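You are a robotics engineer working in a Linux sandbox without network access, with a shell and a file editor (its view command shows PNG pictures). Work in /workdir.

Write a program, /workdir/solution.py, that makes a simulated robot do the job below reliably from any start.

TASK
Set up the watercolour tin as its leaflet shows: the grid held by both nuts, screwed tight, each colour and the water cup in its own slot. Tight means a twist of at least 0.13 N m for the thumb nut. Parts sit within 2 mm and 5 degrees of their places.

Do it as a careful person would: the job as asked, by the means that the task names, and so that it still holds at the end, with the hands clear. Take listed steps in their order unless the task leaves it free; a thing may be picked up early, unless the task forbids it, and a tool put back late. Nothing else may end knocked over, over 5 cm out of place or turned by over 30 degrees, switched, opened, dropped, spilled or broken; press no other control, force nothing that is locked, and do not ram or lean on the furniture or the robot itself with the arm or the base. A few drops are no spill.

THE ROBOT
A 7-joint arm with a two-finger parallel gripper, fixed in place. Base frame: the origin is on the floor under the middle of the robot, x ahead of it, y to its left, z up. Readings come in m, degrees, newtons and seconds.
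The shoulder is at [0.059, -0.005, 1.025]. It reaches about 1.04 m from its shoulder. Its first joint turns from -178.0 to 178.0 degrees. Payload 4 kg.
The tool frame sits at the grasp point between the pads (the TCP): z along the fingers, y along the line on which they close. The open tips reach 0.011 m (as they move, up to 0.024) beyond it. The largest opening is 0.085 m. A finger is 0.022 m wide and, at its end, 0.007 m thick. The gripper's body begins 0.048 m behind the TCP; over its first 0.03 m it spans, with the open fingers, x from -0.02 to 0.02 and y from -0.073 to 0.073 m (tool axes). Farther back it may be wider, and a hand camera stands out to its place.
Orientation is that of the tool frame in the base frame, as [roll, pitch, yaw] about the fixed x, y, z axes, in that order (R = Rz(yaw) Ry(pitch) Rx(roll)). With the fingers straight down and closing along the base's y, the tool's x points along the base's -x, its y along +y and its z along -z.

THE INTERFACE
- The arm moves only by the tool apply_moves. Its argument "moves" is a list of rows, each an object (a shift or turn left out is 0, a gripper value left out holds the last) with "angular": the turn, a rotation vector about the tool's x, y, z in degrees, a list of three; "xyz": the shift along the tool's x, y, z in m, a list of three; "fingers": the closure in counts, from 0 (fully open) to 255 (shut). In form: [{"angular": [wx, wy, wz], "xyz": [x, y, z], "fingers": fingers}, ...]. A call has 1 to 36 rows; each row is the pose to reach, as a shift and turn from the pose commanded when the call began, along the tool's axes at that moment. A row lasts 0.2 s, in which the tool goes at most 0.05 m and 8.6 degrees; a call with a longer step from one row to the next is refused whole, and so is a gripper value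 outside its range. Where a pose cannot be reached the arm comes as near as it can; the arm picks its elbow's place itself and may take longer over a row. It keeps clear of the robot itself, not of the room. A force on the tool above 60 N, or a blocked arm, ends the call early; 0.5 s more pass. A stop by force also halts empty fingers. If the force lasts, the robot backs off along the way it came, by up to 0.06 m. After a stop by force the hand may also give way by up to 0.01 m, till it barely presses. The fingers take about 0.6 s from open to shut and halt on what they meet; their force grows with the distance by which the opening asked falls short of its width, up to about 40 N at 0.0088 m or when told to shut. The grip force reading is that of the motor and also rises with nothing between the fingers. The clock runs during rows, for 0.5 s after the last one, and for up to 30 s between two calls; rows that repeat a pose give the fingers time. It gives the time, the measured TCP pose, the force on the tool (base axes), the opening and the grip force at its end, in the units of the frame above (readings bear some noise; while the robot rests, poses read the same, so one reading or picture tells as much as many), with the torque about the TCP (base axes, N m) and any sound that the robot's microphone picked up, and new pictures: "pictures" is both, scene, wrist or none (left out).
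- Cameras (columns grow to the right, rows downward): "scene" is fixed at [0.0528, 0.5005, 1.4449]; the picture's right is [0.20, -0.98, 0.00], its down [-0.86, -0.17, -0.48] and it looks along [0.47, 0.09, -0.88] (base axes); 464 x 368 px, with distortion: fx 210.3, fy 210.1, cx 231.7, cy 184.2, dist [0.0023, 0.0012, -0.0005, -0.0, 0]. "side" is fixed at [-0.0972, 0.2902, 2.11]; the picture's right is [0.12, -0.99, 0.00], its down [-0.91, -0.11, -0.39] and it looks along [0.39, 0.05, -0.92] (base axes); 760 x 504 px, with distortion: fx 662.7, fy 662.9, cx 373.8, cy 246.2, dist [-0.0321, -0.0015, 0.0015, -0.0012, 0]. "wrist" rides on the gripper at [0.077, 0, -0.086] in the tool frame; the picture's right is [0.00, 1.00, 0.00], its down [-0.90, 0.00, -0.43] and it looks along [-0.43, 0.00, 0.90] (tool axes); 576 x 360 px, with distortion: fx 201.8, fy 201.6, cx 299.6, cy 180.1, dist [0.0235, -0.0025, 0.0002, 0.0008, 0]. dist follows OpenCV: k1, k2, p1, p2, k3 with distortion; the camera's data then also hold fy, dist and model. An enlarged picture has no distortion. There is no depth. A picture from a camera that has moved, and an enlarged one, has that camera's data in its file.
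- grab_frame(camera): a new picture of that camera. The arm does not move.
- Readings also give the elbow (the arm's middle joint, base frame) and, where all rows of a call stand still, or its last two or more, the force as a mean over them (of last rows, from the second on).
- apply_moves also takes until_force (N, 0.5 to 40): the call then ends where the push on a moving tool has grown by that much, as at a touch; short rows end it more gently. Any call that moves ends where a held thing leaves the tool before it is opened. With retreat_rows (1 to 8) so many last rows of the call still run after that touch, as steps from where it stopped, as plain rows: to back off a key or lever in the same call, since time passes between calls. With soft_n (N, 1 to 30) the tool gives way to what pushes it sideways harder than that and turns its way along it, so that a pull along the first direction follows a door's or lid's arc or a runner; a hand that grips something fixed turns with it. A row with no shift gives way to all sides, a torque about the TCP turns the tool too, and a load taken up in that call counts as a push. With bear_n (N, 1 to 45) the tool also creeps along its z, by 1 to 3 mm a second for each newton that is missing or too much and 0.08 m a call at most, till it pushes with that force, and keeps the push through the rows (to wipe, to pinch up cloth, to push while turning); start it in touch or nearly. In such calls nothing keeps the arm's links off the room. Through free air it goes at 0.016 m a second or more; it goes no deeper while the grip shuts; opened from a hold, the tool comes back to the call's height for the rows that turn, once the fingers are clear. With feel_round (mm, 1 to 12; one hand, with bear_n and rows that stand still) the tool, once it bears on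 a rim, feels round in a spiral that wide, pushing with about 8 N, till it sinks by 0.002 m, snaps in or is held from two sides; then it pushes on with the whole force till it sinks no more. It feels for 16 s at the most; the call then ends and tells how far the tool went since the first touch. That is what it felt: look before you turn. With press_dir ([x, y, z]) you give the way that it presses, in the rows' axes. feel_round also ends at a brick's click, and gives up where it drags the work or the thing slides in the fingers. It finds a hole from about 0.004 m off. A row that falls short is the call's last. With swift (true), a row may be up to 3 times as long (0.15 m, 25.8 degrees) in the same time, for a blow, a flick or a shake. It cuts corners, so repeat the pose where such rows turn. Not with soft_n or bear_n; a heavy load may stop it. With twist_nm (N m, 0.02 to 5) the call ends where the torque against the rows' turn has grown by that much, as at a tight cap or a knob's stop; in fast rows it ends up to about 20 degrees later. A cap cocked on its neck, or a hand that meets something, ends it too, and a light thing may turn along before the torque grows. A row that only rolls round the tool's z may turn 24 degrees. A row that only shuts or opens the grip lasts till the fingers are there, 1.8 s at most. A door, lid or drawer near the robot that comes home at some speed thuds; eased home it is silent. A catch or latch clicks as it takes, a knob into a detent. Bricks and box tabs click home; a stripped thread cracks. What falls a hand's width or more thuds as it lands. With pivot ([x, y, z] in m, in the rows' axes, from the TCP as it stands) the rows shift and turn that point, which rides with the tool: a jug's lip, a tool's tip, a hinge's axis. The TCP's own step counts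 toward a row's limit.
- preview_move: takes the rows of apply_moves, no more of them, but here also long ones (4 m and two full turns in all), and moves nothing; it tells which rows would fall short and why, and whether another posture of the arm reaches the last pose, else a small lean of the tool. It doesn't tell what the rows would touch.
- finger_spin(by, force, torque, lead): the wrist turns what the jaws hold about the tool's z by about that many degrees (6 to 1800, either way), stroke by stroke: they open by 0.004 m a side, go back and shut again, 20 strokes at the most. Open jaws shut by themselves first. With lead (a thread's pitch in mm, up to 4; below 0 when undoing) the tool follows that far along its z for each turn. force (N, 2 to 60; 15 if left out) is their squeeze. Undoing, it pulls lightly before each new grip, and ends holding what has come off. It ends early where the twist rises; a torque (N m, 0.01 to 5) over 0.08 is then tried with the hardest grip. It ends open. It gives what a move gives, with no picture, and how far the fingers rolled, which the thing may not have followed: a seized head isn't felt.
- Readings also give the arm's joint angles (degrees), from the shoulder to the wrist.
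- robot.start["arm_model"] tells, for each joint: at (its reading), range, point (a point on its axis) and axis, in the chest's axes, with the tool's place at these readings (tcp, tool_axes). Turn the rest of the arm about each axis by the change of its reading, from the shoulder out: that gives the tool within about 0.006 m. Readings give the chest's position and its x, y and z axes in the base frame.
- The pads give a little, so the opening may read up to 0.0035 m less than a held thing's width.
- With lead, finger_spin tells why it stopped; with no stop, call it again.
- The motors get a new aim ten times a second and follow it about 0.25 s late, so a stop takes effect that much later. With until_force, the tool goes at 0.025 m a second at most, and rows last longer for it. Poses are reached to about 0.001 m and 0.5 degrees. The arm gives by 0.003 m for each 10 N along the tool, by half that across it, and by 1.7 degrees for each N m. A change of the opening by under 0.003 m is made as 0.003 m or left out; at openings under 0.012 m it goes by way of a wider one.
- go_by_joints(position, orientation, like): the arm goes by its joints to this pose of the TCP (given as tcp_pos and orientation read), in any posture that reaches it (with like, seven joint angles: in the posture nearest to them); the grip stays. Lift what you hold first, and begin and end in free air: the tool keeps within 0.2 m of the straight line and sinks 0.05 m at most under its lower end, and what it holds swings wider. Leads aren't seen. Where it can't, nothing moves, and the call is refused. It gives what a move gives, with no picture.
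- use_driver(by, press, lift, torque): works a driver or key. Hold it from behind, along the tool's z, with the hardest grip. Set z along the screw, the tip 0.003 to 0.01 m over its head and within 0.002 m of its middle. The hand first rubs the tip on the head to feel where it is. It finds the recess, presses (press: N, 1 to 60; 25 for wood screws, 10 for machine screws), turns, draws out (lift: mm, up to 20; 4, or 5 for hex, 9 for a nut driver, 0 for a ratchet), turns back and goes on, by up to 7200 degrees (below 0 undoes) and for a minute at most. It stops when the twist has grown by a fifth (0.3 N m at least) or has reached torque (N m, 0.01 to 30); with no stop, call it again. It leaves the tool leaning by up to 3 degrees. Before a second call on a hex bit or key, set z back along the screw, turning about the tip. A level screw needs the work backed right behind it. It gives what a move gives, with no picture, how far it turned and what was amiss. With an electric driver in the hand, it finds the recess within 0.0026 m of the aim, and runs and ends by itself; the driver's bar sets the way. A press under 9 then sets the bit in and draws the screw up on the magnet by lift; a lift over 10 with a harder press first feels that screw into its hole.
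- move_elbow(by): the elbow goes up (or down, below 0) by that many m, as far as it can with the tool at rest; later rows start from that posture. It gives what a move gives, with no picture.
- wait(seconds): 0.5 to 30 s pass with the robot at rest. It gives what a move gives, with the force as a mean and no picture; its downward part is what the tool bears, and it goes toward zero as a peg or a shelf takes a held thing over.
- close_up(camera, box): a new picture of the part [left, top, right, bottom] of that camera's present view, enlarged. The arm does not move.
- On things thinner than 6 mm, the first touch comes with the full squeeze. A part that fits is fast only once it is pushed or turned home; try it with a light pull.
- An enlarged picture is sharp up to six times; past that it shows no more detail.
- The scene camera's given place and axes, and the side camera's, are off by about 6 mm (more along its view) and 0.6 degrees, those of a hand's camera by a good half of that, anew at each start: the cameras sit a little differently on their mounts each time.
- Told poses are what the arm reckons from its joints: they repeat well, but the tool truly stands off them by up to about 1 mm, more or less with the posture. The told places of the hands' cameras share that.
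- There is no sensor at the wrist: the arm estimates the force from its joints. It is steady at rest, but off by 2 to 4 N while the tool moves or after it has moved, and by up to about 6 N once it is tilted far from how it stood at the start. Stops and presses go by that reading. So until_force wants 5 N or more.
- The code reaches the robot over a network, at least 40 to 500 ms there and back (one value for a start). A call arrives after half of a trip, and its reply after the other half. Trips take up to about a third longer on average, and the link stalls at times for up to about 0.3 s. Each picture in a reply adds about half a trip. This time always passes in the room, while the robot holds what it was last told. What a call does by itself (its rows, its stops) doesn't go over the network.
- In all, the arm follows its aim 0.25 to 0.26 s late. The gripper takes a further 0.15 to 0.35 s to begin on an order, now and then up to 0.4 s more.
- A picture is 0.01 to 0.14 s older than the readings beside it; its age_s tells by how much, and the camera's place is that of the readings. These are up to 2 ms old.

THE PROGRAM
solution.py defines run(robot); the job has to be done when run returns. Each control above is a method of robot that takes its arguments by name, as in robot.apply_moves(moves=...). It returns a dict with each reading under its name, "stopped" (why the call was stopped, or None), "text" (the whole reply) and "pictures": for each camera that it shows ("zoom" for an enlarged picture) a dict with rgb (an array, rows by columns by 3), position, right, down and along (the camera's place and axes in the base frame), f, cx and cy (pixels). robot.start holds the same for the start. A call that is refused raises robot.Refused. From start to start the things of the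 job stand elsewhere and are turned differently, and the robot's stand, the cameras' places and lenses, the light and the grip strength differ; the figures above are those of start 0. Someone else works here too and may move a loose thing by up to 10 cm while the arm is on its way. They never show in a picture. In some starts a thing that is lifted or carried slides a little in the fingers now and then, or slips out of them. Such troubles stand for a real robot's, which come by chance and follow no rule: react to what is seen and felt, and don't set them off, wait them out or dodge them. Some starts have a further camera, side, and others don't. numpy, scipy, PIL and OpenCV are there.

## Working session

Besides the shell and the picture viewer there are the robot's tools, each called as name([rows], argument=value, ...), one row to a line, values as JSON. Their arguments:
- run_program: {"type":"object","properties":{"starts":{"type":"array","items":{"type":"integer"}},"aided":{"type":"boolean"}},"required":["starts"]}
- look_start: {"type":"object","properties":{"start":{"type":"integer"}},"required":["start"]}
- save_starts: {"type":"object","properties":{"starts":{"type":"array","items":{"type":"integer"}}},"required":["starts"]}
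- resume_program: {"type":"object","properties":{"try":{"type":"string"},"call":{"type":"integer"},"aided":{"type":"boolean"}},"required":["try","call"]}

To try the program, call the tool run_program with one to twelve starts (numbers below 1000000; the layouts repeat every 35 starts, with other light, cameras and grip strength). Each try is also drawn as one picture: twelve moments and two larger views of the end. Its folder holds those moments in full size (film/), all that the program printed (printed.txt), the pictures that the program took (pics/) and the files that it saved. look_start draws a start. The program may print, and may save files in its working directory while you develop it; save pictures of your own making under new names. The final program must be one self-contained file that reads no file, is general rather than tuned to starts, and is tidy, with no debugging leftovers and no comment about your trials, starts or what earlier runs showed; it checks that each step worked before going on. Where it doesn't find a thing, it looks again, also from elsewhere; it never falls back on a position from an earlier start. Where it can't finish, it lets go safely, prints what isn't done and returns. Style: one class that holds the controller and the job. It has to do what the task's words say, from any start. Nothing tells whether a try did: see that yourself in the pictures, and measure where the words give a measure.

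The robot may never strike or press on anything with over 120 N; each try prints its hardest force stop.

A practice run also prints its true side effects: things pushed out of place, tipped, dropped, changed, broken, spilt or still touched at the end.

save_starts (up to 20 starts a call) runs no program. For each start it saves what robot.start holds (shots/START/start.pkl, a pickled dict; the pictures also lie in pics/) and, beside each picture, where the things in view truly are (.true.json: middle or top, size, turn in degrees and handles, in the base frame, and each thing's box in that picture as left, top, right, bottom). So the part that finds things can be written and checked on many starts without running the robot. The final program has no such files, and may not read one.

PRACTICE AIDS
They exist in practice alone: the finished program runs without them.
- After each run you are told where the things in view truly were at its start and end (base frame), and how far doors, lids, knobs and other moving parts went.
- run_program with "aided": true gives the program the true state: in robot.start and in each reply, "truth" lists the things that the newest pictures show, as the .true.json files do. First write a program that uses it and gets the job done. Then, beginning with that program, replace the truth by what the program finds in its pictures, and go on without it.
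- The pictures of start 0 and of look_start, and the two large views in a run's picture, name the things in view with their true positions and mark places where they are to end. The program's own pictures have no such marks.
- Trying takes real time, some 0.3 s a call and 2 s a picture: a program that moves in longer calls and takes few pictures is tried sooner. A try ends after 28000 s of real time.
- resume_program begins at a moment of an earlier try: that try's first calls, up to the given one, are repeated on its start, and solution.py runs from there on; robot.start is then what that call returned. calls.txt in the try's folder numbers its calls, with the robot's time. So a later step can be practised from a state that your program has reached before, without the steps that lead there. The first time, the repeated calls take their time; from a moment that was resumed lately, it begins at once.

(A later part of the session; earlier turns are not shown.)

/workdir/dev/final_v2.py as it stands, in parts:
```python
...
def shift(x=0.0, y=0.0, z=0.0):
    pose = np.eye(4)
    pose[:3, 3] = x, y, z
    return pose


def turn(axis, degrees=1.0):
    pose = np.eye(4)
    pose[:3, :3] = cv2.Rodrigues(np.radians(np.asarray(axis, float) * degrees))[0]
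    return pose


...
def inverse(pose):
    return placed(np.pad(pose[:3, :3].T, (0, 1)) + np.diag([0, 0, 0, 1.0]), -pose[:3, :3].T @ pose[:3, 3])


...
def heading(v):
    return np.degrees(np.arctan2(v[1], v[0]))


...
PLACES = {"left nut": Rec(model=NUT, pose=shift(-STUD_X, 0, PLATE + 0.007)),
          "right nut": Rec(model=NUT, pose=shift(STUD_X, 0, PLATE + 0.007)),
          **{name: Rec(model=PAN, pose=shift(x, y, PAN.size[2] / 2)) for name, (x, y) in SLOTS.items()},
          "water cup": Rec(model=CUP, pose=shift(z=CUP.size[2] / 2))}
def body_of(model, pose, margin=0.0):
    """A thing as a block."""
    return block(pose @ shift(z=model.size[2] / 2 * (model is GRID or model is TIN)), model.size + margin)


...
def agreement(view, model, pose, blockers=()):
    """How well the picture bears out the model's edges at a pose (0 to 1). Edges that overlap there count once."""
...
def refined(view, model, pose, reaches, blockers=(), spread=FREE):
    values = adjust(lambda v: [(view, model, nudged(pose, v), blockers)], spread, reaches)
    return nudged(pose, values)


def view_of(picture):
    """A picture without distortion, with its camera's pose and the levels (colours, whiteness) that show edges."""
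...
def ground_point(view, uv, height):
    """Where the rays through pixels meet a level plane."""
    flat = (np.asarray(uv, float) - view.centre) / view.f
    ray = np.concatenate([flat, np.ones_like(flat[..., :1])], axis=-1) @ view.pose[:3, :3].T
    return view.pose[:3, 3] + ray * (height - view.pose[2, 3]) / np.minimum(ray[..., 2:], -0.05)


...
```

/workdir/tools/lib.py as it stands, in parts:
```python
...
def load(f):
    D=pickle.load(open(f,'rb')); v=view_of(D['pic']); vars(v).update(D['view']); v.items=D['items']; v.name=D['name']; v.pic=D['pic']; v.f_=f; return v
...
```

View /workdir/view/m1.png

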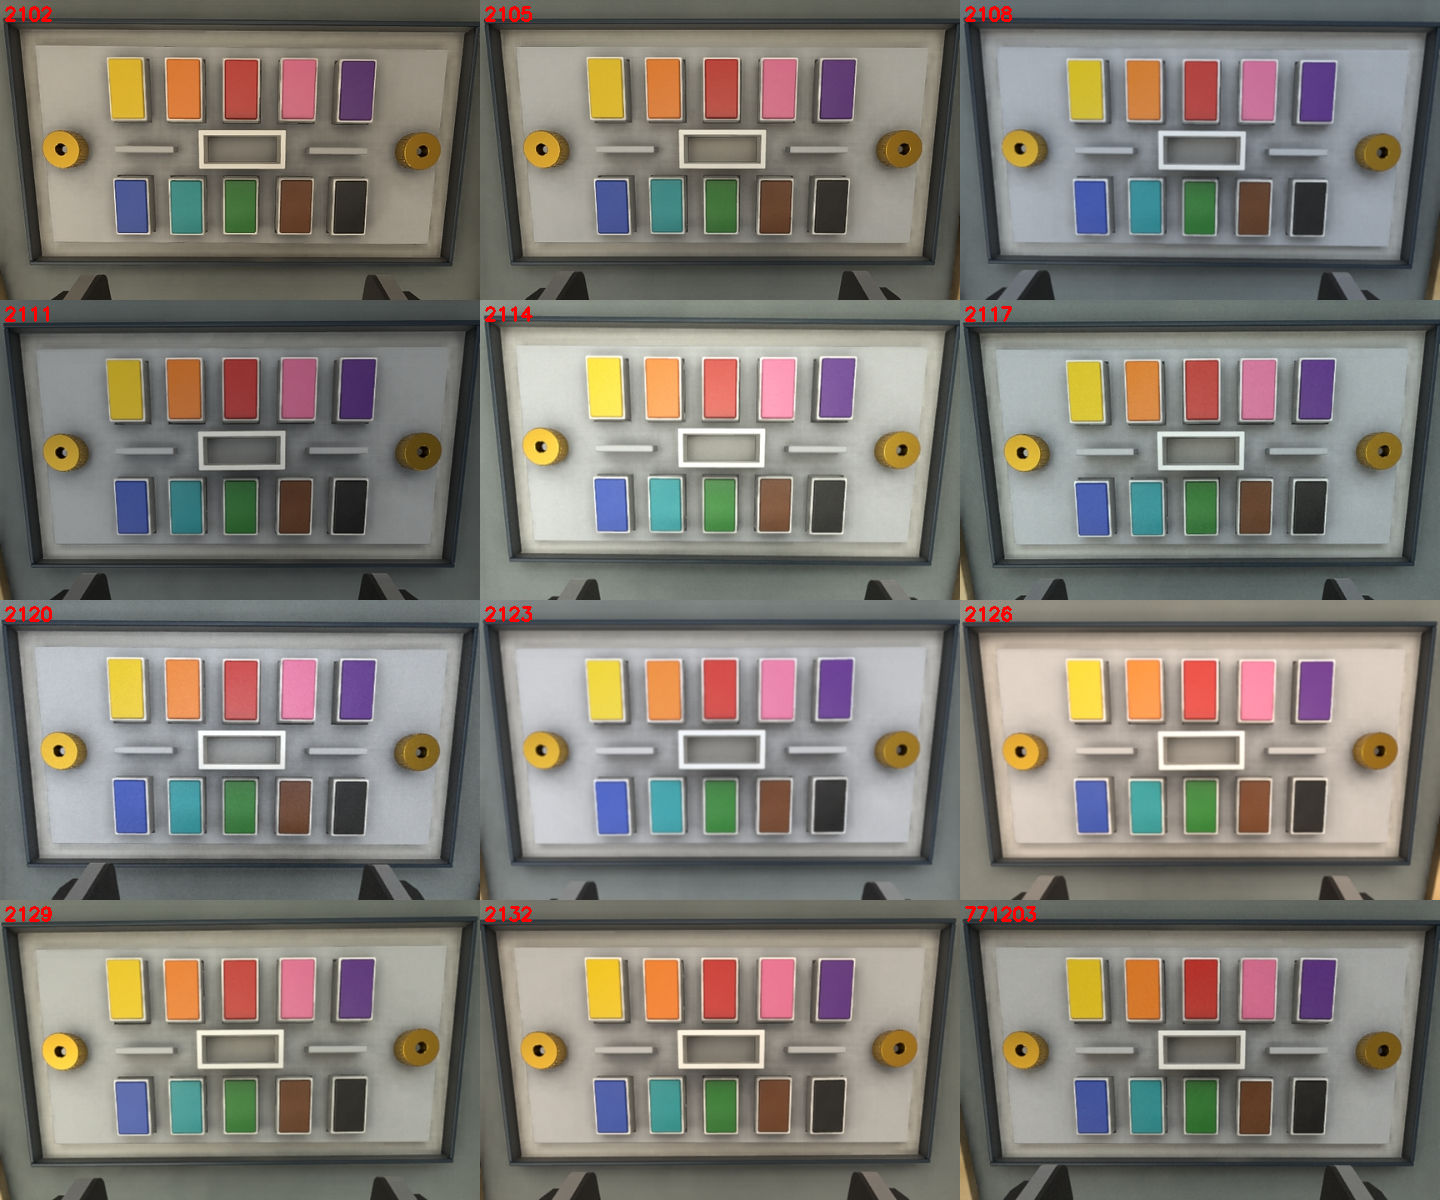

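```bash
cd /workdir && grep -n 'def view_of' -A14 solution.py; grep -n 'def refined' -A32 solution.py; grep -n '^FREE\|^ON_TABLE\|^LEVEL\|FREE, \|^FLOOR\|^SLOTS\|^NUDGES' solution.py; grep -n 'def grid_model' -A22 solution.py; grep -n 'def pan_model' -A12 solution.py; ls runs/034_start2117/pics | tail -30 | head -4; cat runs/034_start2117/pics/$(ls runs/034_start2117/pics | tail -28 | head -1)
```

```text
366:def view_of(picture):
367-    """A picture without distortion, with its camera's pose and the levels (colours, whiteness) that show edges."""
368-    rgb, centre = np.ascontiguousarray(picture["rgb"]), np.array([picture["cx"], picture["cy"]])
369-    if "dist" in picture:
370-        lens = np.array([[picture["f"], 0, centre[0]], [0, picture["fy"], centre[1]], [0, 0, 1]])
371-        ideal = np.array([[picture["f"], 0, centre[0]], [0, picture["f"], centre[1]], [0, 0, 1]])
372-        rgb = cv2.undistort(rgb, lens, np.asarray(picture["dist"], float), None, ideal)
373-    pose = shift(*picture["position"])
374-    pose[:3, :3] = Rotation.from_matrix(np.c_[picture["right"], picture["down"], picture["along"]]).as_matrix()
375-    smooth = cv2.GaussianBlur(rgb.astype(np.float32), (0, 0), 0.7)
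376-    return Rec(rgb=smooth, levels=np.dstack([smooth, smooth.min(2)]), f=picture["f"], centre=centre, pose=pose, hand=[])
377-
378-# ---------------------------------------------------------------- recognising small parts
379-
380-def shown_at(view, points):
361:def refined(view, model, pose, reaches, blockers=(), spread=FREE):
362-    values = adjust(lambda v: [(view, model, nudged(pose, v), blockers)], spread, reaches)
363-    return nudged(pose, values)
364-
365-
366-def view_of(picture):
367-    """A picture without distortion, with its camera's pose and the levels (colours, whiteness) that show edges."""
368-    rgb, centre = np.ascontiguousarray(picture["rgb"]), np.array([picture["cx"], picture["cy"]])
369-    if "dist" in picture:
370-        lens = np.array([[picture["f"], 0, centre[0]], [0, picture["fy"], centre[1]], [0, 0, 1]])
371-        ideal = np.array([[picture["f"], 0, centre[0]], [0, picture["f"], centre[1]], [0, 0, 1]])
372-        rgb = cv2.undistort(rgb, lens, np.asarray(picture["dist"], float), None, ideal)
373-    pose = shift(*picture["position"])
374-    pose[:3, :3] = Rotation.from_matrix(np.c_[picture["right"], picture["down"], picture["along"]]).as_matrix()
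375-    smooth = cv2.GaussianBlur(rgb.astype(np.float32), (0, 0), 0.7)
376-    return Rec(rgb=smooth, levels=np.dstack([smooth, smooth.min(2)]), f=picture["f"], centre=centre, pose=pose, hand=[])
377-
378-# ---------------------------------------------------------------- recognising small parts
379-
380-def shown_at(view, points):
381-    return pixels(view, mapped(inverse(view.pose), points))
382-
383-
384-def ground_point(view, uv, height):
385-    """Where the rays through pixels meet a level plane."""
386-    flat = (np.asarray(uv, float) - view.centre) / view.f
387-    ray = np.concatenate([flat, np.ones_like(flat[..., :1])], axis=-1) @ view.pose[:3, :3].T
388-    return view.pose[:3, 3] + ray * (height - view.pose[2, 3]) / np.minimum(ray[..., 2:], -0.05)
389-
390-
391-def resting_turns(model):
392-    """Orientations in which a part may lie, flat or propped; its outline is the same either way up."""
393-    rings = [(0, [X])] + [(angle, spokes(count)) for angle, count in ((15, 8), (30, 12), (45, 16), (60, 20), (75, 24))]
156:FLOOR, RIM, STUD_TOP, STUD_X = 0.004, 0.0142, 0.016, 0.108
163:SLOTS = {name: (0.034 * (k % 5 - 2), 0.035 if k < 5 else -0.035) for k, name in enumerate(PAINTS)}
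356:FREE = (8, 8, 8, 15, 15, 15)
357:LEVEL = (8, 8, 8, 0.01, 0.01, 8)
358:ON_TABLE = (8, 8, 0.3, 0.01, 0.01, 8)
706:NUDGES = ((0, 0), (0, 0), (0, 0.0006), (0, -0.0006), (0.0006, 0), (-0.0006, 0))
178:def grid_model():
179-    edges = [rectangle_edges(PLATE * Z, (0.25, 0.122), (40, 20), tone=1),
180-             rectangle_edges(PLATE * Z, (0.0512, 0.0232), (10, 5), wall=-1, tone=1)]
181-    edges += [rectangle_edges((x, y, PLATE), (0.0232, 0.0372), (5, 8), wall=-1, tone=1) for x, y in SLOTS.values()]
182-    edges += [circle_edges((s * STUD_X, 0, PLATE), 0.007, 12, wall=-1, tone=1) for s in (1, -1)]
183-    ribs = [block(shift(s * RIB_X, 0, RIB_TOP / 2), (0.034, 0.004, RIB_TOP)) for s in (1, -1)]
184-    return Rec(name="grid", edges=np.vstack(edges), solids=ribs, size=np.array([0.25, 0.122, PLATE]))
185-
186-
187-def pan_model():
188-    body, centre = np.array([0.022, 0.0361, 0.0147]), -0.00115 * Z
189-    shell = box_edges(centre, body, (6, 10, 4), tone=1)
190-    paint = box_edges(0.007 * Z, (0.0192, 0.0334, 0.0016), (6, 10, 1), OUTLINE, -1)
191-    return Rec(name="pan", edges=np.vstack([shell, paint]), solids=[block(shift(*centre), body - 2e-4)],
192-               size=np.array([0.022, 0.036, 0.017]), tip_depth=0.0, outline=box_edges(centre, body, (4, 6, 3), tone=1))
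193-
194-
195-def cup_model():
196-    size = np.array([0.05, 0.022, 0.028])
197-    edges = [box_edges(0 * Z, size, (12, 6, 6), tone=1),
198-             rectangle_edges(0.014 * Z, (0.0443, 0.0163), (12, 6), wall=-1, tone=1)]
199-    return Rec(name="cup", edges=np.vstack(edges), solids=[block(shift(), size - 2e-4)],
200-               size=size, tip_depth=-0.005, outline=box_edges(0 * Z, size, (7, 4, 4), tone=1))
187:def pan_model():
188-    body, centre = np.array([0.022, 0.0361, 0.0147]), -0.00115 * Z
189-    shell = box_edges(centre, body, (6, 10, 4), tone=1)
190-    paint = box_edges(0.007 * Z, (0.0192, 0.0334, 0.0016), (6, 10, 1), OUTLINE, -1)
191-    return Rec(name="pan", edges=np.vstack([shell, paint]), solids=[block(shift(*centre), body - 2e-4)],
192-               size=np.array([0.022, 0.036, 0.017]), tip_depth=0.0, outline=box_edges(centre, body, (4, 6, 3), tone=1))
193-
194-
195-def cup_model():
196-    size = np.array([0.05, 0.022, 0.028])
197-    edges = [box_edges(0 * Z, size, (12, 6, 6), tone=1),
198-             rectangle_edges(0.014 * Z, (0.0443, 0.0163), (12, 6), wall=-1, tone=1)]
199-    return Rec(name="cup", edges=np.vstack(edges), solids=[block(shift(), size - 2e-4)],
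400_zoom.json
400_zoom.png
402_zoom.json
402_zoom.png
{"position": [0.4368, 0.3521, 0.9816], "right": [0.6979, -0.7162, -0.0024], "down": [-0.703, -0.6859, 0.1882], "along": [-0.1364, -0.1297, -0.9821], "f": 427.6, "cx": 288.6, "cy": 259.0, "age_s": 0.031}
```

```bash
cd /workdir && cat > tools/fine.py <<'EOF'
import sys,glob,json,cv2,numpy as np
sys.path.insert(0,'/workdir/dev')
import final_v2 as S
from multiprocessing import Pool
def one(d):
    fs=sorted(glob.glob(d+'/pics/*_zoom.png'),key=lambda f:int(f.split('/')[-1].split('_')[0]))
    f=fs[-14]; c=json.load(open(f[:-4]+'.json')); c['rgb']=cv2.imread(f)[...,::-1]
    v=S.view_of(c); v.white=None
    yaw=np.degrees(np.arctan2(c['right'][1],c['right'][0]))
    p=S.ground_point(v,np.array(v.rgb.shape[1::-1])/2,0.74)
    tin=S.shift(*p)@S.turn(S.Z,yaw)
    tin=S.refined(v,S.TIN,tin,(6,4,3,2,1.5,1,0.7),[S.body_of(S.GRID,tin@S.shift(z=S.FLOOR),0.004)])
    grid=tin@S.shift(z=S.FLOOR)
    for _ in range(2):
        parts=[S.body_of(q.model,grid@q.pose,0.001) for q in S.PLACES.values()]
        tin=S.refined(v,S.TIN,tin,(1.5,1,0.7,0.5),[S.body_of(S.GRID,grid,0.002)]+parts)
        rel=S.inverse(tin)@grid; grid=tin@S.shift(rel[0,3],rel[1,3],S.FLOOR)@S.turn(S.Z,S.heading(rel[:3,0]))
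        grid=S.refined(v,S.GRID,grid,(3,2,1.5,1,0.7,0.5),parts,(3,3,0.01,0.01,0.01,2))
    rel=S.inverse(tin)@grid
    et,eg=[],[]
    for n,q in S.PLACES.items():
        if q.model is S.NUT: continue
        pose=S.refined(v,q.model,grid@q.pose,(2,1.5,1,0.7,0.5),[S.body_of(S.GRID,grid)],(2,2,0.01,0.01,0.01,3))
        eg.append(np.hypot(*(S.inverse(grid@q.pose)@pose)[:2,3])*1e3); et.append(np.hypot(*(S.inverse(tin@S.shift(z=S.FLOOR)@q.pose)@pose)[:2,3])*1e3)
    return '%s z %.4f fit %.2f/%.2f grid (%.2f,%.2f) mm %.2f deg | parts vs grid %.2f, vs tin %.2f'%(d.split('start')[-1],tin[2,3],S.agreement(v,S.TIN,tin,[S.body_of(S.GRID,grid)]),S.agreement(v,S.GRID,grid,parts),rel[0,3]*1e3,rel[1,3]*1e3,S.heading(rel[:3,0]),max(eg),max(et))
if __name__=='__main__':
    ds=[d for r in sys.argv[1:] for d in sorted(glob.glob(f'/workdir/runs/{r}_*'))]
    print('\n'.join(Pool(4).map(one,ds)))
EOF
python3 tools/fine.py 033 034
```

```text
2101 z 0.7361 fit 0.90/0.42 grid (-0.07,1.51) mm -0.12 deg | parts vs grid 1.15, vs tin 1.27
2104 z 0.7333 fit 0.93/0.58 grid (-0.12,0.01) mm -0.13 deg | parts vs grid 1.17, vs tin 1.39
2107 z 0.7353 fit 0.89/0.56 grid (-0.28,0.66) mm -0.39 deg | parts vs grid 1.31, vs tin 1.57
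2110 z 0.7419 fit 0.93/0.56 grid (-0.49,0.09) mm -0.05 deg | parts vs grid 1.27, vs tin 0.92
2113 z 0.7353 fit 0.74/0.51 grid (0.40,0.92) mm -0.02 deg | parts vs grid 2.69, vs tin 2.07
2116 z 0.7340 fit 0.94/0.40 grid (0.44,-0.33) mm -0.07 deg | parts vs grid 1.29, vs tin 1.41
2119 z 0.7348 fit 0.94/0.49 grid (-0.43,-0.04) mm -0.05 deg | parts vs grid 1.01, vs tin 0.80
2122 z 0.7436 fit 0.93/0.46 grid (0.32,0.41) mm 0.38 deg | parts vs grid 1.09, vs tin 1.54
2125 z 0.7458 fit 0.94/0.43 grid (-0.27,0.22) mm -0.21 deg | parts vs grid 1.05, vs tin 0.71
2128 z 0.7390 fit 0.94/0.57 grid (0.03,1.12) mm -0.16 deg | parts vs grid 1.29, vs tin 1.10
2131 z 0.7399 fit 0.94/0.59 grid (-0.56,1.13) mm -0.17 deg | parts vs grid 1.12, vs tin 1.70
2134 z 0.7402 fit 0.92/0.49 grid (-0.01,-0.22) mm -0.11 deg | parts vs grid 1.04, vs tin 1.09
2102 z 0.7400 fit 0.89/0.71 grid (-0.32,0.71) mm -0.23 deg | parts vs grid 1.29, vs tin 1.38
2105 z 0.7398 fit 0.93/0.70 grid (-0.38,0.48) mm -0.26 deg | parts vs grid 1.36, vs tin 1.41
2108 z 0.7452 fit 0.94/0.42 grid (-0.70,0.30) mm -0.11 deg | parts vs grid 1.29, vs tin 1.03
2111 z 0.7382 fit 0.93/0.63 grid (-0.02,0.61) mm 0.00 deg | parts vs grid 1.10, vs tin 1.57
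2114 z 0.7460 fit 0.94/0.60 grid (-0.23,0.48) mm 0.20 deg | parts vs grid 1.29, vs tin 1.34
2117 z 0.7413 fit 0.94/0.57 grid (-0.48,0.95) mm -0.24 deg | parts vs grid 1.48, vs tin 1.57
2120 z 0.7346 fit 0.91/0.56 grid (0.25,0.22) mm -0.13 deg | parts vs grid 1.20, vs tin 1.37
2123 z 0.7448 fit 0.91/0.50 grid (-0.30,0.51) mm 0.01 deg | parts vs grid 1.21, vs tin 1.28
2126 z 0.7405 fit 0.91/0.43 grid (-0.26,1.14) mm -0.16 deg | parts vs grid 1.03, vs tin 1.18
2129 z 0.7447 fit 0.92/0.49 grid (-0.44,0.61) mm -0.44 deg | parts vs grid 1.23, vs tin 1.04
2132 z 0.7390 fit 0.92/0.54 grid (0.17,-0.31) mm -0.08 deg | parts vs grid 0.87, vs tin 1.22
771203 z 0.7385 fit 0.91/0.57 grid (-0.37,0.69) mm -0.14 deg | parts vs grid 1.22, vs tin 1.33
```

```bash
cd /workdir && grep -n 'def circle_edges' -A8 solution.py; grep -n 'def tin_model' -A11 solution.py; python3 - <<'EOF'
import numpy as np,re
# How large does the worst offset read from rounding alone, and how large do the 24 tries read?
rng=np.random.default_rng(0)
want=np.array([(0,0),(0,0)]+[(34*(k-2),y) for y in (35,-35) for k in range(5)]+[(108,0),(-108,0)],float)
def R(a): c,s=np.cos(np.radians(a)),np.sin(np.radians(a)); return np.array([[c,-s],[s,c]])
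for play_g,play_p in ((0,0),(0.5,0.6)):
    raw,true=[],[]
    for _ in range(4000):
        t=rng.uniform(300,500,2); a=rng.uniform(-50,-40)
        p=want.copy(); g=rng.normal(size=2); g*=play_g/np.hypot(*g)
        p[:12]+=g; p[1:12]+=rng.uniform(-play_p,play_p,(11,2))
        true.append(np.hypot(*(p-want).T).max())
        raw.append(np.hypot(*(np.round(t+p@R(a).T)-(np.round(t)+want@R(np.round(a)).T)).T).max())
    print(play_g,play_p,'true max %.2f'%max(true),'read: median %.2f, 96%% %.2f'%(np.median(raw),np.percentile(raw,96)))
EOF
(python3 tools/measure33.py; python3 tools/measure34.py) | awk '{print $5}' | tr -d , | sort -n | tr '\n' ' '
```

```text
144:def circle_edges(centre, diameter, count, face=Z, wall=1, kind=CONVEX, tone=0):
145-    return edge_rows(centre + spokes(count) * diameter / 2, face, wall * spokes(count), kind, tone)
146-
147-
148-def barrel_edges(centre, diameter, heights, tone=0):
149-    return np.vstack([edge_rows(centre + spokes(48) * diameter / 2 + h * Z, spokes(48, -0.5), spokes(48, 0.5),
150-                                OUTLINE, tone) for h in heights])
151-
152-
166:def tin_model():
167-    outer, inner = (0.28, 0.15), (0.2742, 0.1442)
168-    edges = [rectangle_edges(RIM * Z, outer, (60, 32), Z, 1, OUTLINE, -1),
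169-             rectangle_edges(0 * Z, outer, (60, 32), -Z, 1, OUTLINE, -1),
170-             rectangle_edges(RIM * Z, inner, (60, 32), Z, -1, OUTLINE, -1),
171-             rectangle_edges(FLOOR * Z, inner, (60, 32), Z, -1, CONCAVE, 1)]
172-    for stud in (STUD_X * X, -STUD_X * X):
173-        edges += [circle_edges(stud + STUD_TOP * Z, 0.0059, 16, Z, 1, OUTLINE, -1),
174-                  barrel_edges(stud, 0.0059, np.linspace(0.007, 0.014, 4), -1)]
175-    return Rec(name="tin", edges=np.vstack(edges), solids=[], size=np.array([*outer, RIM]))
176-
177-
0 0 true max 0.00 read: median 1.07, 96% 1.51
0.5 0.6 true max 1.33 read: median 1.48, 96% 2.09
1.0 1.1 1.1 1.1 1.2 1.3 1.3 1.3 1.4 1.4 1.4 1.4 1.5 1.5 1.7 1.7 1.8 1.8 1.8 1.9 1.9 1.9 2.0 2.1 
```

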